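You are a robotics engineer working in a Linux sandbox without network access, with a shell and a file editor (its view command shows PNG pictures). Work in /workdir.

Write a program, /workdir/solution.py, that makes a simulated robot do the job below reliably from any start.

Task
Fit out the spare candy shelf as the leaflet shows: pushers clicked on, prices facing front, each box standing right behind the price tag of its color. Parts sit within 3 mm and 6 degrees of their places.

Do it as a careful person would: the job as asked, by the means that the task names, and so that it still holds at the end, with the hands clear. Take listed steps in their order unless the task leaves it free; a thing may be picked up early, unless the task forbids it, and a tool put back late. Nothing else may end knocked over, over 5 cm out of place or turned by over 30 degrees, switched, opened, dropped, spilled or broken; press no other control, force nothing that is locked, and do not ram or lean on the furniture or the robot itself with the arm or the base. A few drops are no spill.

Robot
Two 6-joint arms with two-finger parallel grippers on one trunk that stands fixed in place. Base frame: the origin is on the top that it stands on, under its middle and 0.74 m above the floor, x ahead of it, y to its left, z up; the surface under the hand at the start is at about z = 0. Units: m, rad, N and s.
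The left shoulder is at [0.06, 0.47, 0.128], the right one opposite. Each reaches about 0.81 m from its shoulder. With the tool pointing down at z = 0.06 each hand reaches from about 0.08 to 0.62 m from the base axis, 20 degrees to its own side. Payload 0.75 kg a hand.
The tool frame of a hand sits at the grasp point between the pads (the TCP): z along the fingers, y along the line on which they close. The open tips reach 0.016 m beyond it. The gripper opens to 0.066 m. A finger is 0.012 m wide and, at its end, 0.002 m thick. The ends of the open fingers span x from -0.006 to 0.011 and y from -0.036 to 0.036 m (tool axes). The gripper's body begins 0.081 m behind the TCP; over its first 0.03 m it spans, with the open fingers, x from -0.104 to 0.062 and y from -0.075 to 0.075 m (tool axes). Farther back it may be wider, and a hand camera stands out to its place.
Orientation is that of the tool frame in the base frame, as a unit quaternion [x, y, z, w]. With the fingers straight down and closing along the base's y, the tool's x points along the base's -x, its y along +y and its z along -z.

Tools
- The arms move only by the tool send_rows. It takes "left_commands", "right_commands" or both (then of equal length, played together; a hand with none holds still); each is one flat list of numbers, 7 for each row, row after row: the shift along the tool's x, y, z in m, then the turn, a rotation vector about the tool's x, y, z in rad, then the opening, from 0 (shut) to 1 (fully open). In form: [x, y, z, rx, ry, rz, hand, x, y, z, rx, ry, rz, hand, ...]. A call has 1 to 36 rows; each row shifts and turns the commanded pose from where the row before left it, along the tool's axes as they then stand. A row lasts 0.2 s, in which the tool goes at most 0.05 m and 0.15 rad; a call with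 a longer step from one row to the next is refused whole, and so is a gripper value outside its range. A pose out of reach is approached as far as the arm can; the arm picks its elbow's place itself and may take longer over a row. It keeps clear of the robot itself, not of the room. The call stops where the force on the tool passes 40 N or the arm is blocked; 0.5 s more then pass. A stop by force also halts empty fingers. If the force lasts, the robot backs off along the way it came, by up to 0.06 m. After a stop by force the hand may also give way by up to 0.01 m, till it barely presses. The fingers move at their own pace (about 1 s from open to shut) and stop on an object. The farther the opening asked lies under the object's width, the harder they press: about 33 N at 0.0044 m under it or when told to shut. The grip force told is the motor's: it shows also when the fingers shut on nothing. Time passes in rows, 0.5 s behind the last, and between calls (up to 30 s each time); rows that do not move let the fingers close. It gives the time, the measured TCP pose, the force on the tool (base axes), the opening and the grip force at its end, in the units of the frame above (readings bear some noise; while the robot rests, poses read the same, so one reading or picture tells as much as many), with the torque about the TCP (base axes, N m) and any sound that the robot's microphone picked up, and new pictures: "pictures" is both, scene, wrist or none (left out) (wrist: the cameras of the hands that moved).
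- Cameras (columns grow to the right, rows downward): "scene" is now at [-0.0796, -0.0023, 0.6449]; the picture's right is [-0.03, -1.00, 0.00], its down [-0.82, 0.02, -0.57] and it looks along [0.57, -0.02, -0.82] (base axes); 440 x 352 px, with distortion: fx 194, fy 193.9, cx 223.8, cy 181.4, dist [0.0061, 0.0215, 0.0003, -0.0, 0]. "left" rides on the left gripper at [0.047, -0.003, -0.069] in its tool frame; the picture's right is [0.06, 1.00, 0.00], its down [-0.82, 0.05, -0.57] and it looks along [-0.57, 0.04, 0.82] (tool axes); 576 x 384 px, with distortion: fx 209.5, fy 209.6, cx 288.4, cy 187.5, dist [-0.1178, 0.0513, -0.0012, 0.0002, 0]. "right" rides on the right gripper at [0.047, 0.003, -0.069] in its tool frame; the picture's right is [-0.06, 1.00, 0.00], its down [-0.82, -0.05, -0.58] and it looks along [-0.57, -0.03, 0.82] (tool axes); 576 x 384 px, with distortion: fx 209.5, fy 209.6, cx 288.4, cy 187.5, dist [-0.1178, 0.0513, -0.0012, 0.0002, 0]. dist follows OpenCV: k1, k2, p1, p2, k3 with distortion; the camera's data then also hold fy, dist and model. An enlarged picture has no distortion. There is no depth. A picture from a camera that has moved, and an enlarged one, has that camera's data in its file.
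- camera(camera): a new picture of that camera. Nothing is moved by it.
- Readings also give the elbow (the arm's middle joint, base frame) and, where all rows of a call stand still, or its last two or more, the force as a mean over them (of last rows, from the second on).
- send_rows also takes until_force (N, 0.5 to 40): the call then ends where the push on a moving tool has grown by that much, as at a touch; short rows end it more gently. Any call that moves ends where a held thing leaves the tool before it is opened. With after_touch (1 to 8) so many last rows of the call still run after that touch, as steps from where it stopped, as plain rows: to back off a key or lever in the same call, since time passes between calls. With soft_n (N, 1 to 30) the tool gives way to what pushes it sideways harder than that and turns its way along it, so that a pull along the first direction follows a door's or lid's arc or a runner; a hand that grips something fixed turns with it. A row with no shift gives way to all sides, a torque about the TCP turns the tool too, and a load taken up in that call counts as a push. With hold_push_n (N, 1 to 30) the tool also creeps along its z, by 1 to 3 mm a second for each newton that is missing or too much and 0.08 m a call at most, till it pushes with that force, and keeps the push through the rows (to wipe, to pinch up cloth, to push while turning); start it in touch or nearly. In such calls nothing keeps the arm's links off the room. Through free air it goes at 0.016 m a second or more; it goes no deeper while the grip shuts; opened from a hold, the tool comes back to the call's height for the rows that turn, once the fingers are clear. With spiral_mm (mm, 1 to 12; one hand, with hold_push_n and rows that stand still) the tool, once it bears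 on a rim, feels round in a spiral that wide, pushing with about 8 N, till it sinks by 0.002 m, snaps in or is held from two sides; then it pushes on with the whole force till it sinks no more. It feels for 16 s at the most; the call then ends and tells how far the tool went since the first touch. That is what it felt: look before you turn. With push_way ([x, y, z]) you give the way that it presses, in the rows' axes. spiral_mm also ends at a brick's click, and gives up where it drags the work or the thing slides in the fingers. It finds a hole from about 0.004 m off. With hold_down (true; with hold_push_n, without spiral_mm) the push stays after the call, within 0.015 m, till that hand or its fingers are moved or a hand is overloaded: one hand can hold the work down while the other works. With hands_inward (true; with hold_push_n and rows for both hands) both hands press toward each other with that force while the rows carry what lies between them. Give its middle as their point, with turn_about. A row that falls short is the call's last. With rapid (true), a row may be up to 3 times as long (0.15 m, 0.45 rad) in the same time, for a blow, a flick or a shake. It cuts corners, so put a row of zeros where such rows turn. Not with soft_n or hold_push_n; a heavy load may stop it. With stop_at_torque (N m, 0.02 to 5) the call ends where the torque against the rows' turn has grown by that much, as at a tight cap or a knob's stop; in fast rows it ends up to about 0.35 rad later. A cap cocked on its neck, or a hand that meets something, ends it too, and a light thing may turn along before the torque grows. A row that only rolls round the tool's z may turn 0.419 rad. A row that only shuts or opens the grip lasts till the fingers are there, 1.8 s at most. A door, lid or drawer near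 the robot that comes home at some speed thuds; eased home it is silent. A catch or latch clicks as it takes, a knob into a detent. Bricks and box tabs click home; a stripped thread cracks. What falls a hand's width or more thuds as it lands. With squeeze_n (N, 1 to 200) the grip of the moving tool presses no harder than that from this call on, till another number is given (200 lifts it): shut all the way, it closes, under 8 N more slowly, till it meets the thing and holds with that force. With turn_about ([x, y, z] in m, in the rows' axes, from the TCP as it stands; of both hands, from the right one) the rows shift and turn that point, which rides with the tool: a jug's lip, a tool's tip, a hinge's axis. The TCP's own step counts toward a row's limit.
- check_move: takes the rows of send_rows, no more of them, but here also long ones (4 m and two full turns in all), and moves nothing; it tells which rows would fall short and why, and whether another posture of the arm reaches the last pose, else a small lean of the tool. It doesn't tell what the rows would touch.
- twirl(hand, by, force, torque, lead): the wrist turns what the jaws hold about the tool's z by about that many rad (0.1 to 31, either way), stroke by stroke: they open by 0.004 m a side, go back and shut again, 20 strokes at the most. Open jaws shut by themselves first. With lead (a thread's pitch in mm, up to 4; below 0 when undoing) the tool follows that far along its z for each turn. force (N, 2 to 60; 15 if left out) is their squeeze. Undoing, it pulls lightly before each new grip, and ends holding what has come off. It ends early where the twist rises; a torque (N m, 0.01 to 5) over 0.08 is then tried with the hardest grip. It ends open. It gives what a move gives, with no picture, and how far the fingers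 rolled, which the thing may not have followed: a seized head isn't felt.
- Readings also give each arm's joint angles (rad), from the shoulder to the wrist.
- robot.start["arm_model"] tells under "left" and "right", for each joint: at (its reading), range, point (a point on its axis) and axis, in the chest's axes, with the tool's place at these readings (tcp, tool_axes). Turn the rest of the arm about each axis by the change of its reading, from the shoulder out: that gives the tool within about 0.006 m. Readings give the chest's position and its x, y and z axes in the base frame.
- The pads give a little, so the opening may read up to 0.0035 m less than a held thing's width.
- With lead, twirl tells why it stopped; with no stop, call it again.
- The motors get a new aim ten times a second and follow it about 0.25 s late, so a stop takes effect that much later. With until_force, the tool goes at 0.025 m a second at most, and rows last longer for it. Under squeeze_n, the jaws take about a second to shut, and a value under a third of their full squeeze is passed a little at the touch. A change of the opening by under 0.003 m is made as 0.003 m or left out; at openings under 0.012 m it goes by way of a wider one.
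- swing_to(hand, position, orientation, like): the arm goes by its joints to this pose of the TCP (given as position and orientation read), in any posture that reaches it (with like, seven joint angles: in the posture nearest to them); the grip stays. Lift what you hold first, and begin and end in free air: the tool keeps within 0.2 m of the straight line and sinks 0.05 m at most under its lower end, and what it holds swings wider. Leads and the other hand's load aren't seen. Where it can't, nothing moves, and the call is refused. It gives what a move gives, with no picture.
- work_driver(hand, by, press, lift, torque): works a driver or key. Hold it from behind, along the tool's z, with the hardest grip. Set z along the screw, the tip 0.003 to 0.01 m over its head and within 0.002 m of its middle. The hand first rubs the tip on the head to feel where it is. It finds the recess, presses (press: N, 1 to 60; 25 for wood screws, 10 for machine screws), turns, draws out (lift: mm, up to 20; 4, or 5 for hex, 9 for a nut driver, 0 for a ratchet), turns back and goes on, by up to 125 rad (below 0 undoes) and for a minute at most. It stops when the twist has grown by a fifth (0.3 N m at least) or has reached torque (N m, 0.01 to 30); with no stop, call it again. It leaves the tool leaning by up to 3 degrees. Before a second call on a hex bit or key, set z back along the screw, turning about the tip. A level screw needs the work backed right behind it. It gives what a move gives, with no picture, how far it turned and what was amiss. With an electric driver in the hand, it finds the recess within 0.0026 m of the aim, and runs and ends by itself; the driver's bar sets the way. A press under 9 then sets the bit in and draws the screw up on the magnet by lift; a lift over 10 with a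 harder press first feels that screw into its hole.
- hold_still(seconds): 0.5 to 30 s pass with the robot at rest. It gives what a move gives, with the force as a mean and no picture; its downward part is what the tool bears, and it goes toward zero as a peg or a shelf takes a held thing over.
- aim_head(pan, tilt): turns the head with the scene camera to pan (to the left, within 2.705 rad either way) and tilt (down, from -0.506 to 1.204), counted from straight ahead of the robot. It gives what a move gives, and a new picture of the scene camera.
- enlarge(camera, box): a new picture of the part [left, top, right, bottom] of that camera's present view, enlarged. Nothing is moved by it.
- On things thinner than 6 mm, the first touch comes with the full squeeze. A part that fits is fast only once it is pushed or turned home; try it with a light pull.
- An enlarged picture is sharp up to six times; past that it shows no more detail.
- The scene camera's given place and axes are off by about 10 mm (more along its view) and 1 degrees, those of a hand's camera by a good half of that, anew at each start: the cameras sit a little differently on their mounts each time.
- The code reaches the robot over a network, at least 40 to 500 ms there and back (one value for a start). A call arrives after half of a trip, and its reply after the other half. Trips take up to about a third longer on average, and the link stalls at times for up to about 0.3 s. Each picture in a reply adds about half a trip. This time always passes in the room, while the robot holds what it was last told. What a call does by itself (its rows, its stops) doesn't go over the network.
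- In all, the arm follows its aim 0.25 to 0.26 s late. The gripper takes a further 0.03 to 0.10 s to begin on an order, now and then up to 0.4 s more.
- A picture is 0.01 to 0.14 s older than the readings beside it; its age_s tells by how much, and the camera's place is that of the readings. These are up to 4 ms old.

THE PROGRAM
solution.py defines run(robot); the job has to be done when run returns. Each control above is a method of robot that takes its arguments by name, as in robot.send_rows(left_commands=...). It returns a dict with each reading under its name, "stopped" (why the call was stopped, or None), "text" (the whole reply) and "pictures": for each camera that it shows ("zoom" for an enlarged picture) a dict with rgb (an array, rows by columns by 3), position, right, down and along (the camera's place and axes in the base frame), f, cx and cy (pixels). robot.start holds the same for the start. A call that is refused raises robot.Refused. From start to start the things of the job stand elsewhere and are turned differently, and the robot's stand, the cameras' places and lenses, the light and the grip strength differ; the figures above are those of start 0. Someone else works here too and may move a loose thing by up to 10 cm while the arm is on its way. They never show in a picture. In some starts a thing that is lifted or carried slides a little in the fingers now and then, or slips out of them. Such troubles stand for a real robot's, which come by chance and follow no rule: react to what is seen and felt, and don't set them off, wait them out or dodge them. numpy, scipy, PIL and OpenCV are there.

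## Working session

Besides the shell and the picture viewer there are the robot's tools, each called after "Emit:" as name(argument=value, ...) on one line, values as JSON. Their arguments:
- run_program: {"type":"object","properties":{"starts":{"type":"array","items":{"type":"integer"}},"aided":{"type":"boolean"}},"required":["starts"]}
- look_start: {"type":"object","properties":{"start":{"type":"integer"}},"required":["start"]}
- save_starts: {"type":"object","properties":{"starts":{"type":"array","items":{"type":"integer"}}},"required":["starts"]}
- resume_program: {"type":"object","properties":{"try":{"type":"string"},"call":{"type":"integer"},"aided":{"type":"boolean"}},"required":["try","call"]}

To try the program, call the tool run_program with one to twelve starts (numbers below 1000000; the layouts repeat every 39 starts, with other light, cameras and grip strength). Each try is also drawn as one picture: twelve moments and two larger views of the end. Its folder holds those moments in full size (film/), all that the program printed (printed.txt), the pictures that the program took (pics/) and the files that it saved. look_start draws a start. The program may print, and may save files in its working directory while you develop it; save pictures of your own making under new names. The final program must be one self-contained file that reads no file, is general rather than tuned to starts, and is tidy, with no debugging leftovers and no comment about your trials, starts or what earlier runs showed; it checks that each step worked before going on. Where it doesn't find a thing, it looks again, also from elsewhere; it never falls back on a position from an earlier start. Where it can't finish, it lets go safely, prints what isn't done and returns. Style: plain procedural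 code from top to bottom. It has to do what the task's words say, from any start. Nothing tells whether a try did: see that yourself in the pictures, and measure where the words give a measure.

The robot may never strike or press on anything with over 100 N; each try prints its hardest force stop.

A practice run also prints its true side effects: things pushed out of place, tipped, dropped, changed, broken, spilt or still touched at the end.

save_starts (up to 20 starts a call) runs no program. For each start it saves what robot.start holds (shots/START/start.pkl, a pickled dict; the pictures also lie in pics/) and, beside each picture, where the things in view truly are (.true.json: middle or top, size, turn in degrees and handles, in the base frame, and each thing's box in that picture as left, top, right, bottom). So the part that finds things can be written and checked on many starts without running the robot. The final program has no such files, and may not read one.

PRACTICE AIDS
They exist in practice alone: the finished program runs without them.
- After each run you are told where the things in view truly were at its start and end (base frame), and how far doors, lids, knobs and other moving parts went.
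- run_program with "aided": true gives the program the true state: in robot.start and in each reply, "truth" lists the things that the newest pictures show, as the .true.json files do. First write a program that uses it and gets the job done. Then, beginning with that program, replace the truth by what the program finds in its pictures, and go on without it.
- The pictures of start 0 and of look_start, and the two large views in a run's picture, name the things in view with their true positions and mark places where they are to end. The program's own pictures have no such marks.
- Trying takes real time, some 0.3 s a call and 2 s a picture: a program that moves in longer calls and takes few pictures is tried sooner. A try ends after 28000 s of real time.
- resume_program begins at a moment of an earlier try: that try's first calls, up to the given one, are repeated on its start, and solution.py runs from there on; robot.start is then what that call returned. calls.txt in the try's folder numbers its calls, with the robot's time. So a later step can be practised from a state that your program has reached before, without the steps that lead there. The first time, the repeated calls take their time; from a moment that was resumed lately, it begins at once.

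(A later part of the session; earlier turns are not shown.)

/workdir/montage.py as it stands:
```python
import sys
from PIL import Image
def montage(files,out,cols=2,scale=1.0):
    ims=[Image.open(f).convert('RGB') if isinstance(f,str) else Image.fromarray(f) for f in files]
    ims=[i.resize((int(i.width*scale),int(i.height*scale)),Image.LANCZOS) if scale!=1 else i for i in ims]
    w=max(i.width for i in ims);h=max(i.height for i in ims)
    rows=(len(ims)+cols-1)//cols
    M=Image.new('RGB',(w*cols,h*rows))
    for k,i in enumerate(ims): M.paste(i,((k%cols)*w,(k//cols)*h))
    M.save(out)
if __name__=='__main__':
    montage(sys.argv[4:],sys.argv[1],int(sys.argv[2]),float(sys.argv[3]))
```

View /workdir/m1.png

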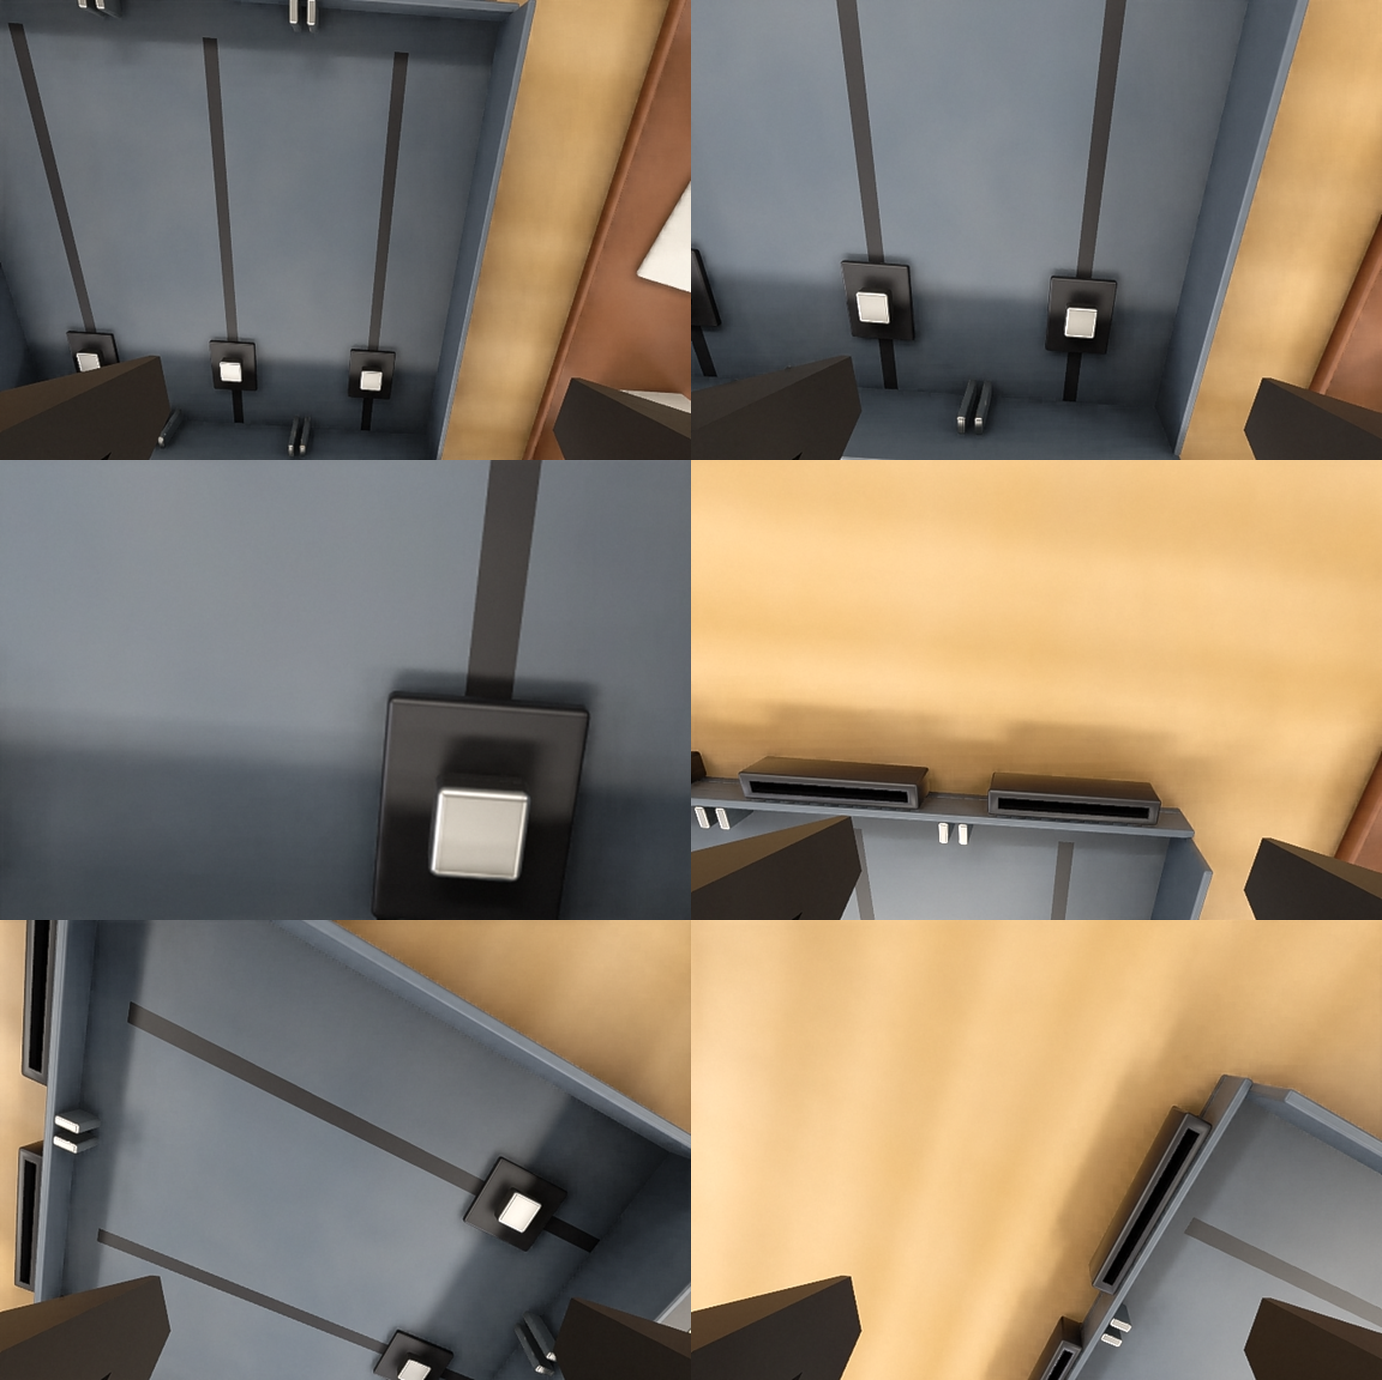

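View /workdir/m2.png

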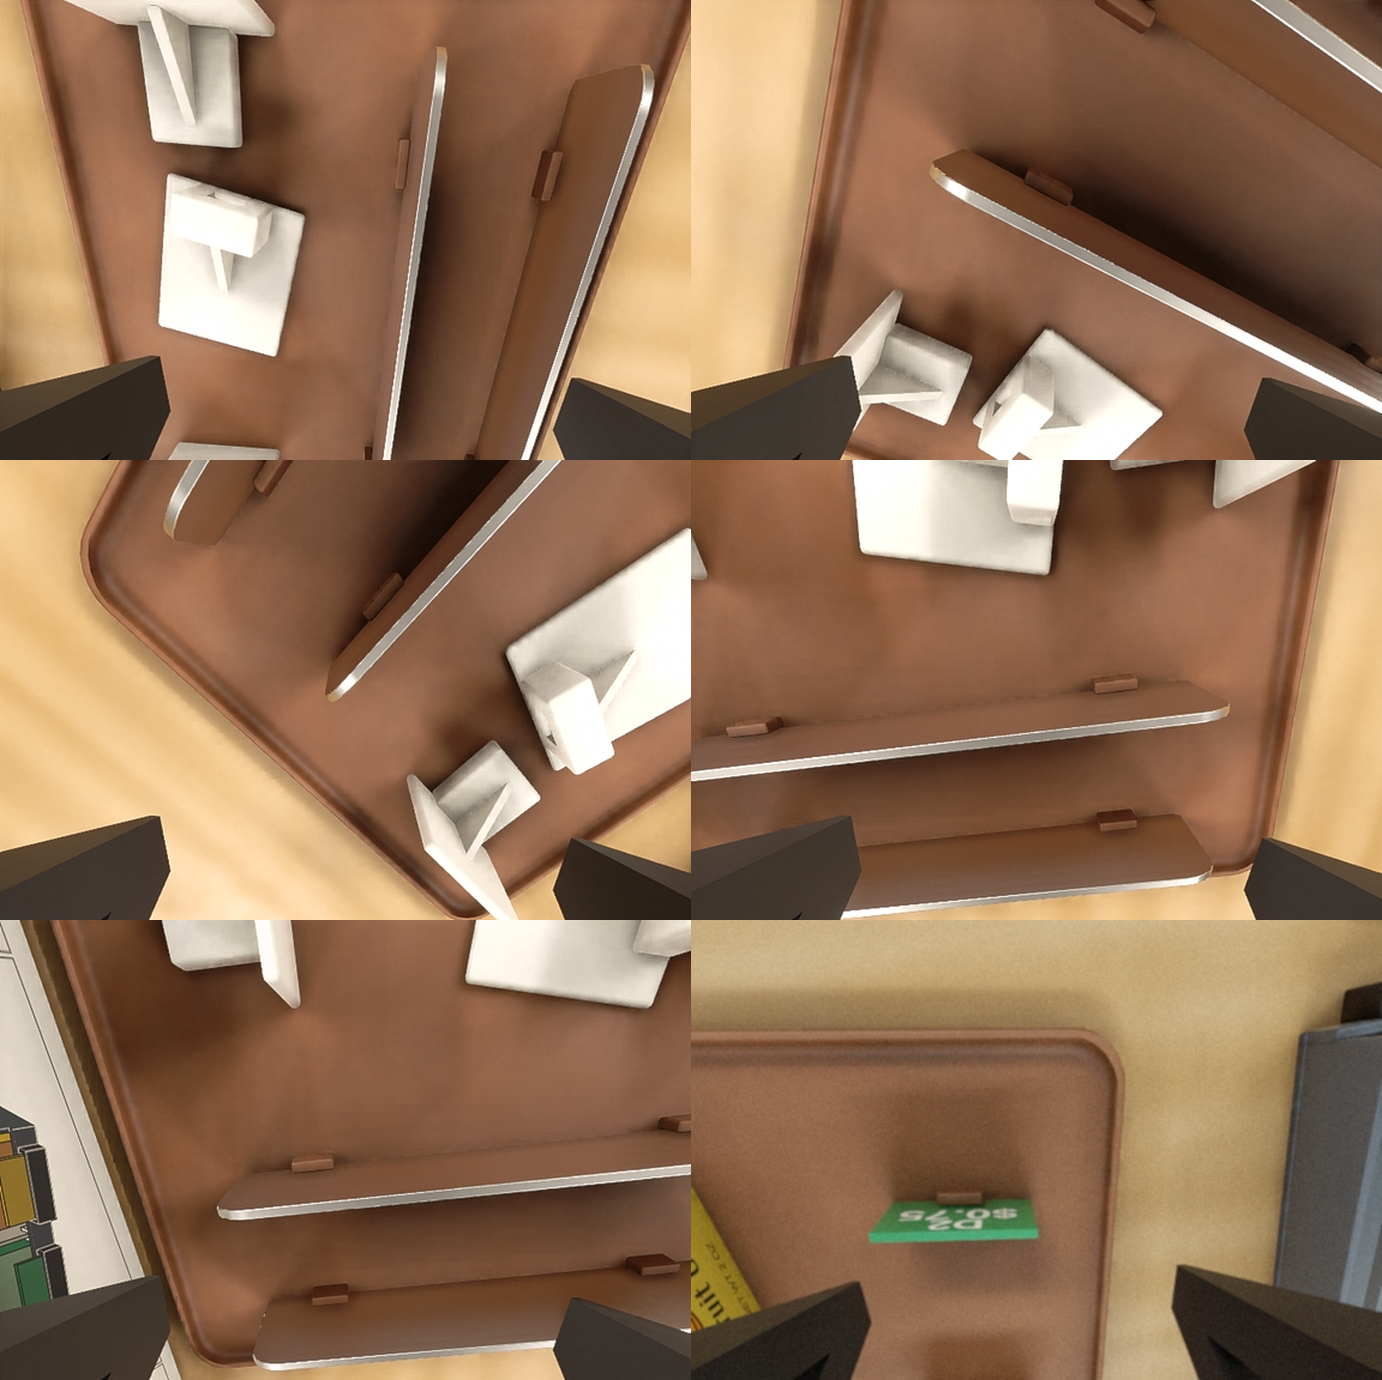

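```bash
cd /workdir; mkdir -p dev; cat > dev/kin0.py <<'E'
import numpy as np, pickle
from scipy.spatial.transform import Rotation as Rot
np.set_printoptions(precision=4,suppress=True,linewidth=200)
def rx(a): return Rot.from_rotvec([a,0,0]).as_matrix()
def ry(a): return Rot.from_rotvec([0,a,0]).as_matrix()
def rz(a): return Rot.from_rotvec([0,0,a]).as_matrix()
def pose(R=None,p=(0,0,0)):
    T=np.eye(4)
    if R is not None: T[:3,:3]=R
    T[:3,3]=p
    return T
inv=np.linalg.inv
def logm(R): return Rot.from_matrix(R[:3,:3]).as_rotvec()
def expm(v): return Rot.from_rotvec(v).as_matrix()
def unit(v): v=np.asarray(v,float); return v/np.linalg.norm(v)
DOWN=np.diag([-1.,1,-1])
D=np.radians
SIDE={'left':1,'right':-1}
L1,L2,L3,OFF=np.hypot(.3,.06),0.3,0.1998,np.arctan2(.06,.3)
def shoulder(h): return np.array([0.06,0.47*SIDE[h],0.128])
LO=np.array([-3.05,-1.81,0.3,-3.05,-1.83,-3.05]);HI=np.array([3.05,1.22,3.1,3.05,2.19,3.05])
def fk(h,q):
    s=-SIDE[h]
    R1=rz(s*q[0]);e=shoulder(h)+R1@ry(q[1]+OFF)@[0,0,L1]
    R3=R1@ry(q[1]+q[2]);w=e+R3@[0,0,L2]
    R=R3@rz(s*q[3])@ry(q[4])@rz(s*q[5])
    return pose(R,w+R[:,2]*L3)
def ik(h,T):
    s=-SIDE[h]
    w=T[:3,3]-T[:3,2]*L3-shoulder(h);d=np.linalg.norm(w)
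    if d>L1+L2-1e-4: return None
    q0=np.arctan2(w[1],w[0])
    b=np.arccos((d*d-L1*L1-L2*L2)/(2*L1*L2))
    a=np.arctan2(np.hypot(w[0],w[1]),w[2])-np.arctan2(L2*np.sin(b),L1+L2*np.cos(b))
    M=(rz(q0)@ry(a+b)).T@T[:3,:3]
    return np.array([s*q0,a-OFF,b+OFF,s*np.arctan2(M[1,2],M[0,2]),np.arccos(np.clip(M[2,2],-1,1)),s*np.arctan2(M[2,1],-M[2,0])])
def reading(r,h): return pose(Rot.from_quat(r[h+'_orientation']).as_matrix(),r[h+'_position'])
def joints(r,h): return np.array(r[h+'_joint angles'])[[0,1,3,4,5,6]]
def campose(p): return pose(Rot.from_matrix(np.array([p['right'],p['down'],p['along']]).T).as_matrix(),p['position'])
E
cat > /tmp/t.py <<'E'
import sys; sys.path.insert(0,'/workdir/dev')
from kin0 import *
for s in range(0,39,4):
    d=pickle.load(open(f'/workdir/shots/{s}/start.pkl','rb'))
    for h in SIDE:
        T=reading(d,h);q=joints(d,h)
        C=inv(T)@campose(d['pictures'][h])
        print(s,h,(fk(h,q)[:3,3]-T[:3,3])*1000,ik(h,T)-q,C[:3,3],np.degrees(logm(C)),d['pictures'][h]['f'],d['pictures'][h]['dist'],d[h+'_grip_width'])
    p=d['pictures']['scene'];print('   ',p['position'],p['f'],p['cx'],p['cy'],p['dist'],d['head pan, tilt'],d['chest position'])
E
python3 /tmp/t.py
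```

```text
0 left [-0.0409 -0.3426 -0.5675] [-0.0003 -0.0026  0.0024 -0.0006 -0.0017  0.0007] [ 0.0472 -0.0034 -0.0685] [-28.1905 -26.3799  83.5444] 209.5 [-0.1178  0.0513 -0.0012  0.0002  0.    ] 0.066
0 right [0.7486 0.5294 0.121 ] [ 0.0002 -0.0017  0.0027 -0.0001  0.0012  0.001 ] [ 0.0472  0.0044 -0.0676] [-27.0726 -28.4984  90.1504] 209.5 [-0.1178  0.0513 -0.0012  0.0002  0.    ] 0.066
    [-0.0796 -0.0023  0.6449] 194.0 223.8 181.4 [ 0.0061  0.0215  0.0003 -0.      0.    ] [-0.03, 0.965] [-0.0001, -0.0002, 0.1281]
4 left [ 0.2824 -0.4802  0.0629] [ 0.0001 -0.0017  0.0028 -0.0006 -0.0004  0.0008] [ 0.0473 -0.0036 -0.0685] [-28.0398 -26.4532  83.592 ] 209.5 [-0.1178  0.0513 -0.0012  0.0002  0.    ] 0.066
4 right [ 0.6659 -0.2321  0.0607] [ 0.0008 -0.001   0.0016  0.0014 -0.0002  0.0019] [ 0.0474  0.0044 -0.0678] [-26.8901 -28.5802  90.1414] 209.5 [-0.1178  0.0513 -0.0012  0.0002  0.    ] 0.066
    [-0.0703 -0.0052  0.6571] 233.4 223.8 181.4 [ 0.0061  0.0215  0.0003 -0.      0.    ] [-0.058, 0.822] [0.0001, 0.0001, 0.1282]
8 left [-0.038  -0.333  -0.8945] [-0.0003 -0.0008 -0.0019 -0.0006  0.0021  0.0016] [ 0.0473 -0.0034 -0.0683] [-27.958  -26.6091  83.5558] 209.5 [-0.1178  0.0513 -0.0012  0.0002  0.    ] 0.066
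8 right [ 0.1621  0.6799 -1.0263] [-0.0002 -0.0021 -0.     -0.0009  0.0023 -0.    ] [ 0.0474  0.0043 -0.0673] [-26.8766 -28.6396  90.2516] 209.5 [-0.1178  0.0513 -0.0012  0.0002  0.    ] 0.066
    [-0.0775  0.0024  0.6473] 188.3 223.8 181.4 [ 0.0061  0.0215  0.0003 -0.      0.    ] [0.028, 0.935] [-0.0001, 0.0001, 0.128]
12 left [-0.1394 -0.5308 -0.7619] [-0.0014 -0.0028  0.0017  0.001  -0.001  -0.0005] [ 0.0475 -0.0034 -0.0682] [-28.1533 -26.4731  83.7084] 209.5 [-0.1178  0.0513 -0.0012  0.0002  0.    ] 0.066
12 right [ 0.4622  0.0595 -0.535 ] [ 0.0005 -0.0027  0.0019  0.0007 -0.0013  0.0005] [ 0.0475  0.0044 -0.0674] [-26.8303 -28.5958  90.2968] 209.5 [-0.1178  0.0513 -0.0012  0.0002  0.    ] 0.066
    [-0.0986  0.0008  0.6281] 174.4 223.8 181.4 [ 0.0061  0.0215  0.0003 -0.      0.    ] [0.014, 1.201] [-0.0001, -0.0001, 0.1278]
16 left [ 0.0884 -0.2811 -0.3904] [ 0.0004 -0.     -0.0013 -0.0013  0.0022 -0.0009] [ 0.0475 -0.0033 -0.0681] [-28.0135 -26.4029  83.5095] 209.5 [-0.1178  0.0513 -0.0012  0.0002  0.    ] 0.066
16 right [-0.0508  0.4565 -0.2373] [-0.0009 -0.0003 -0.0004 -0.0001  0.0015  0.0001] [ 0.0477  0.0044 -0.0671] [-26.9637 -28.5034  90.1398] 209.5 [-0.1178  0.0513 -0.0012  0.0002  0.    ] 0.066
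    [-0.067  -0.0149  0.6641] 192.9 223.8 181.4 [ 0.0061  0.0215  0.0003 -0.      0.    ] [-0.159, 0.745] [0.0, 0.0, 0.128]
20 left [ 0.4577 -0.1679 -0.215 ] [ 0.001  -0.0008  0.0005 -0.0011  0.0013 -0.0001] [ 0.0475 -0.0032 -0.0683] [-28.1513 -26.449   83.5638] 209.5 [-0.1178  0.0513 -0.0012  0.0002  0.    ] 0.066
20 right [-0.0791  0.3811 -0.0131] [-0.     -0.0024  0.003  -0.0015 -0.0028  0.0008] [ 0.0474  0.0045 -0.0678] [-26.9369 -28.4983  90.2948] 209.5 [-0.1178  0.0513 -0.0012  0.0002  0.    ] 0.066
    [-0.0739 -0.0083  0.6522] 222.8 223.8 181.4 [ 0.0061  0.0215  0.0003 -0.      0.    ] [-0.096, 0.878] [-0.0001, 0.0001, 0.1279]
24 left [ 0.0684 -0.2371  0.1083] [ 0.0002 -0.0003  0.0009 -0.001   0.0003  0.0004] [ 0.0475 -0.0033 -0.0684] [-28.1805 -26.3158  83.5859] 209.5 [-0.1178  0.0513 -0.0012  0.0002  0.    ] 0.0661
24 right [0.9109 0.4451 0.1607] [ 0.0009 -0.0014  0.0025  0.0004  0.0015  0.0009] [ 0.0475  0.0045 -0.0677] [-27.0313 -28.4501  90.1576] 209.5 [-0.1178  0.0513 -0.0012  0.0002  0.    ] 0.0661
    [-0.0755  0.0012  0.6497] 215.6 223.8 181.4 [ 0.0061  0.0215  0.0003 -0.      0.    ] [0.014, 0.906] [-0.0001, -0.0001, 0.128]
28 left [ 0.0639 -0.5716 -0.3544] [ 0.0003 -0.0015  0.001  -0.0021  0.0008  0.0013] [ 0.0474 -0.0033 -0.0684] [-27.9119 -26.4541  83.5758] 209.5 [-0.1178  0.0513 -0.0012  0.0002  0.    ] 0.066
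28 right [0.3123 0.403  0.498 ] [ 0.0002 -0.0002  0.0019 -0.0005  0.0006  0.0012] [ 0.0473  0.0044 -0.0678] [-26.8377 -28.4516  90.1425] 209.5 [-0.1178  0.0513 -0.0012  0.0002  0.    ] 0.066
    [-0.068  -0.004   0.6604] 200.1 223.8 181.4 [ 0.0061  0.0215  0.0003 -0.      0.    ] [-0.044, 0.785] [0.0001, 0.0, 0.1281]
32 left [ 0.2527 -0.3989  0.4668] [ 0.0001 -0.001   0.0034 -0.0003 -0.0003  0.0015] [ 0.0477 -0.0032 -0.0685] [-28.1069 -26.4842  83.6605] 209.5 [-0.1178  0.0513 -0.0012  0.0002  0.    ] 0.0661
32 right [0.1697 0.5998 0.3459] [-0.0004 -0.0002  0.0014 -0.0008  0.0011  0.0006] [ 0.0474  0.0043 -0.0674] [-26.9149 -28.5961  90.2095] 209.5 [-0.1178  0.0513 -0.0012  0.0002  0.    ] 0.0661
    [-0.0823 -0.0156  0.6435] 170.7 223.8 181.4 [ 0.0061  0.0215  0.0003 -0.      0.    ] [-0.199, 0.981] [0.0002, -0.0001, 0.1281]
36 left [ 0.4324 -0.3336  0.1111] [ 0.0004 -0.0009  0.0017 -0.0003  0.0007 -0.0004] [ 0.0474 -0.0032 -0.0684] [-28.1706 -26.555   83.648 ] 209.5 [-0.1178  0.0513 -0.0012  0.0002  0.    ] 0.066
36 right [ 0.0629  0.5838 -0.5723] [-0.0004 -0.0019  0.0008 -0.0006  0.0007 -0.0011] [ 0.0474  0.0048 -0.0673] [-26.9613 -28.6492  90.3041] 209.5 [-0.1178  0.0513 -0.0012  0.0002  0.    ] 0.066
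    [-0.0743 -0.0044  0.6513] 198.0 223.8 181.4 [ 0.0061  0.0215  0.0003 -0.      0.    ] [-0.051, 0.887] [0.0001, -0.0, 0.1278]
```

```bash
cd /workdir; cat > dev/mv0.py <<'E'
LOG=[]
CMD={}
GR={'left':1.0,'right':1.0}
def init(robot):
    for h in SIDE: CMD[h]=reading(robot.start,h)
def ok(h,T,dmax=0.595):
    q=ik(h,T)
    return q is not None and np.all(q>LO) and np.all(q<HI) and np.linalg.norm(T[:3,3]-T[:3,2]*L3-shoulder(h))<dmax
def strip(r): return {k:v for k,v in r.items() if k not in('text',)}
def play(robot,h,path,g=None,pad=2,tag='',**kw):
    if g is not None: GR[h]=g
    rows=[];c=CMD[h]
    for T in path:
        d=inv(c)@T; rows.append(list(d[:3,3])+list(logm(d))+[GR[h]]); c=T
    rows+=[[0,0,0,0,0,0,GR[h]]]*pad
    for i in range(0,len(rows),36):
        r=robot.send_rows(**{h+'_commands':[float(x) for row in rows[i:i+36] for x in row]},**kw)
        odd=[(k,v) for k,v in r.items() if 'reach' in k or 'short' in k]
        if odd or r['stopped']: print('!!',r['stopped'],odd)
    CMD[h]=c
    LOG.append(('move',tag,h,c.copy(),strip(r)))
    return r
def line(A,B,step=0.03,turn=0.12):
    rv=logm(inv(A)@B);n=int(max(1,np.ceil(np.linalg.norm(B[:3,3]-A[:3,3])/step),np.ceil(np.linalg.norm(rv)/turn)))
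    return [pose(A[:3,:3]@expm(rv*k/n),A[:3,3]+(B[:3,3]-A[:3,3])*k/n) for k in range(1,n+1)]
def move(robot,h,T,step=0.03,**kw): return play(robot,h,line(CMD[h],T,step),**kw)
def jmove(robot,h,T,**kw):
    qa,qb=ik(h,CMD[h]),ik(h,T)
    for n in range(1,200):
        P=[fk(h,qa+(qb-qa)*k/n) for k in range(n+1)]
        if all(np.linalg.norm(a[:3,3]-b[:3,3])<0.04 and np.linalg.norm(logm(inv(a)@b))<0.14 for a,b in zip(P,P[1:])): break
    return play(robot,h,P[1:],**kw)
def up(T,dz): return pose(None,(0,0,dz))@T
def shot(robot,cam,tag,boxes=(),full=True):
    if full: LOG.append(('pic',tag,cam,CMD.get(cam),strip(robot.camera(camera=cam))))
    for b in boxes: LOG.append(('pic',tag,cam,CMD.get(cam),strip(robot.enlarge(camera=cam,box=[float(x) for x in b]))))
BODY=np.array([[x,y,z,1] for x in(-0.104,0.075) for y in(-0.075,0.075) for z in(-0.081,-0.12)]+[[x,y,0.016,1] for x in(-.006,.011) for y in(-.036,.036)])
def look(robot,h,target,azim,elev,dist,zmin=0.075):
    """tool pose whose camera sits at azim/elev/dist from target and sees it near pixel (288,110)"""
    C=inv(reading(robot.start,h))@campose(robot.start['pictures'][h])
    d=np.array([np.cos(D(elev))*np.cos(D(azim)),np.cos(D(elev))*np.sin(D(azim)),np.sin(D(elev))])
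    ray=C[:3,:3]@unit([0,-0.37,1])
    R0=Rot.align_vectors([-d],[ray])[0].as_matrix();best=None
    for a in np.arange(0,360,10):
        R=expm(d*D(a))@R0
        T=pose(R,np.array(target)+d*dist-R@C[:3,3])
        if not ok(h,T) or (T@BODY.T)[2].min()<zmin: continue
        q=ik(h,T);c=abs(q[3])+abs(q[5])*0.5+abs(q[4]-1.3)
        if q[4]>0.3 and (best is None or c<best[0]): best=(c,T)
    return None if best is None else best[1]
E
cat > dev/e2.py <<'E'
def run(robot):
    init(robot)
    S=pose(rz(D(1)),(0.365,-0.052,0))
    jmove(robot,'left',pose(DOWN,(0.2,0.35,0.25)))
    for h,p,R in(('right',(0.33,-0.08,0.12),DOWN),('right',(0.40,-0.03,0.12),rx(D(25))@DOWN)):
        T=pose(R,p);jmove(robot,h,up(T,0.08));move(robot,h,T,tag='fr')
        for ax in range(3):
            for k in list(range(1,7))+list(range(5,-7,-1))+list(range(-5,1)):
                d=np.zeros(3);d[ax]=k*0.001
                move(robot,h,pose(None,d)@T,tag='fr%d'%ax)
    def views(h,L):
        for tg,az,el,ds,z in L:
            T=look(robot,h,(S@[*tg,1])[:3],az,el,ds)
            if T is None: print('no',h,tg,az,el,ds);continue
            jmove(robot,h,up(CMD[h],0.05) if ok(h,up(CMD[h],0.05)) else CMD[h],pad=0)
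            jmove(robot,h,T)
            w,hh=288/z,192/z
            shot(robot,h,str((tg,az,el,ds)),[[288-w,max(0,110-hh),288+w,max(0,110-hh)+2*hh]])
    views('right',[((0,0,0),-90,70,0.27,2),((0,0,0),-90,40,0.27,2),((0,0,0),-140,45,0.27,2),((0,0,0),-45,50,0.27,2),
        ((0.085,-0.04,0.02),-150,45,0.17,4),((0.085,-0.04,0.02),-90,45,0.17,4),((0.085,-0.04,0.02),-100,80,0.17,4),
        ((-0.105,-0.04,0.02),-90,85,0.15,4),((-0.105,-0.04,0.02),-90,35,0.17,4),((-0.105,-0.04,0.02),-45,45,0.17,4),((-0.105,-0.04,0.02),-140,35,0.17,4)])
    jmove(robot,'right',up(CMD['right'],0.1))
    jmove(robot,'right',pose(DOWN,(0.2,-0.35,0.25)))
    shot(robot,'scene','clear',[[190,145,270,212]])
    views('left',[((0,0,0),90,60,0.27,2),((0,0,0),135,45,0.27,2),
        ((-0.036,0.248,0.02),170,55,0.17,4),((-0.036,0.248,0.02),100,60,0.17,4),((-0.036,0.248,0.02),90,88,0.17,4),((-0.036,0.248,0.02),40,60,0.17,4),
        ((-0.10,0.242,0.03),90,55,0.17,4),((-0.10,0.242,0.03),30,55,0.17,4),((-0.10,0.242,0.03),90,88,0.18,4),
        ((-0.01,0.377,0.03),100,40,0.22,2)])
    pickle.dump(LOG,open('log.pkl','wb'))
E
cat dev/kin0.py dev/mv0.py dev/e2.py > solution.py
```

```text
(no output)
```

Emit:
run_program(starts=[0])

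```text
start 0: the program ran to its end; ended at 332 s after 237 calls; force stops 0; side effects: none; picture: runs/006_start0/film.png
truly, at the start (base frame, m): lane divider middle [0.346, 0.325, 0.033], turned -89.0 degrees; lane divider middle [0.347, 0.27, 0.033], turned -89.0 degrees; red price tag middle [0.466, -0.322, 0.023], turned -99.0 degrees; raisin box middle [0.363, -0.413, 0.05], turned -99.0 degrees; green price tag middle [0.292, -0.296, 0.023], turned -99.0 degrees; mint box middle [0.45, -0.426, 0.05], turned -99.0 degrees; yellow price tag middle [0.379, -0.309, 0.023], turned -99.0 degrees; fruit chew box middle [0.291, -0.398, 0.05], turned -178.0 degrees; lane pusher middle [0.258, 0.188, 0.036], turned -89.0 degrees; lane pusher middle [0.324, 0.195, 0.022], turned 79.0 degrees; lane pusher middle [0.434, 0.191, 0.036], turned -89.0 degrees; spare candy shelf middle [0.365, -0.052, 0.03], turned -89.0 degrees; divider tray middle [0.347, 0.245, 0.009], turned -89.0 degrees; candy tray middle [0.37, -0.364, 0.007], turned -99.0 degrees; candy shelf leaflet middle [0.595, 0.251, 0.133], turned -89.0 degrees
truly, at the end (base frame, m): lane divider middle [0.346, 0.325, 0.033], turned -89.0 degrees; lane divider middle [0.347, 0.27, 0.033], turned -89.0 degrees; red price tag middle [0.466, -0.322, 0.023], turned -99.0 degrees; raisin box middle [0.363, -0.413, 0.05], turned -99.0 degrees; green price tag middle [0.292, -0.296, 0.023], turned -99.0 degrees; mint box middle [0.45, -0.426, 0.05], turned -99.0 degrees; yellow price tag middle [0.379, -0.309, 0.023], turned -99.0 degrees; fruit chew box middle [0.291, -0.398, 0.05], turned -178.0 degrees; lane pusher middle [0.258, 0.188, 0.036], turned -89.0 degrees; lane pusher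 middle [0.324, 0.195, 0.022], turned 79.0 degrees; lane pusher middle [0.434, 0.191, 0.036], turned -89.0 degrees; divider tray middle [0.347, 0.245, 0.009], turned -89.0 degrees; candy shelf leaflet middle [0.595, 0.251, 0.133], turned -89.0 degrees; candy tray middle [0.37, -0.364, 0.007], turned -99.0 degrees; spare candy shelf middle [0.365, -0.052, 0.03], turned -89.0 degrees
```

```bash
cd /workdir; cat runs/006_start0/printed.txt; cat > /tmp/t.py <<'E'
import sys; sys.path.insert(0,'/workdir/dev'); sys.path.insert(0,'/workdir')
from kin0 import *
import cv2
from montage import montage
L=pickle.load(open('runs/006_start0/log.pkl','rb'))
M=[e for e in L if e[0]=='move' and e[1].startswith('fr')]
# plot with cv2
img=np.full((900,1500,3),255,np.uint8)
n=len(M)
qc=np.array([ik(e[2],e[3]) for e in M]);qm=np.array([ik(e[2],reading(e[4],e[2])) for e in M])
pc=np.array([e[3][:3,3] for e in M]);pm=np.array([reading(e[4],e[2])[:3,3] for e in M])
ref=np.array([0 if i<n//2 else n//2 for i in range(n)])
def pl(row,a,b,sc,name):
    y0=50+row*100
    cv2.line(img,(0,y0),(1500,y0),(200,200,200)); cv2.putText(img,name,(0,y0-30),0,0.5,(0,0,0))
    for v,c in((a,(0,0,255)),(b,(255,0,0))):
        cv2.polylines(img,[np.c_[np.arange(n)*1500/n,y0-v*sc].astype(np.int32)],False,c)
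for j in range(3): pl(j,pc[:,j]-pc[ref,j],pm[:,j]-pc[ref,j],5000,'xyz'[j]+' 10mm=50px')
for j in range(6): pl(3+j,qc[:,j]-qc[ref,j],qm[:,j]-qc[ref,j],1500,'q%d .033rad=50px'%j)
cv2.imwrite('m1.png',img[...,::-1])
print(np.abs(qc-qm).max(0))
P=[e for e in L if e[0]=='pic']
Z=[e for e in P if 'zoom' in e[4]['pictures']]
for i,e in enumerate(Z): print(i,e[1],e[2])
ims=[e[4]['pictures']['zoom']['rgb'] for e in Z]
montage(ims[:6],'m2.png',2,1.2);montage(ims[6:12],'m3.png',2,1.2);montage(ims[12:],'m4.png',3,0.9)
E
python3 /tmp/t.py
```

```text
[0.0095 0.0249 0.0225 0.0126 0.0139 0.0096]
0 ((0, 0, 0), -90, 70, 0.27) right
1 ((0, 0, 0), -90, 40, 0.27) right
2 ((0, 0, 0), -140, 45, 0.27) right
3 ((0, 0, 0), -45, 50, 0.27) right
4 ((0.085, -0.04, 0.02), -150, 45, 0.17) right
5 ((0.085, -0.04, 0.02), -90, 45, 0.17) right
6 ((0.085, -0.04, 0.02), -100, 80, 0.17) right
7 ((-0.105, -0.04, 0.02), -90, 85, 0.15) right
8 ((-0.105, -0.04, 0.02), -90, 35, 0.17) right
9 ((-0.105, -0.04, 0.02), -45, 45, 0.17) right
10 ((-0.105, -0.04, 0.02), -140, 35, 0.17) right
11 clear scene
12 ((0, 0, 0), 90, 60, 0.27) left
13 ((0, 0, 0), 135, 45, 0.27) left
14 ((-0.036, 0.248, 0.02), 170, 55, 0.17) left
15 ((-0.036, 0.248, 0.02), 100, 60, 0.17) left
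16 ((-0.036, 0.248, 0.02), 90, 88, 0.17) left
17 ((-0.036, 0.248, 0.02), 40, 60, 0.17) left
18 ((-0.1, 0.242, 0.03), 90, 55, 0.17) left
19 ((-0.1, 0.242, 0.03), 30, 55, 0.17) left
20 ((-0.1, 0.242, 0.03), 90, 88, 0.18) left
21 ((-0.01, 0.377, 0.03), 100, 40, 0.22) left
```

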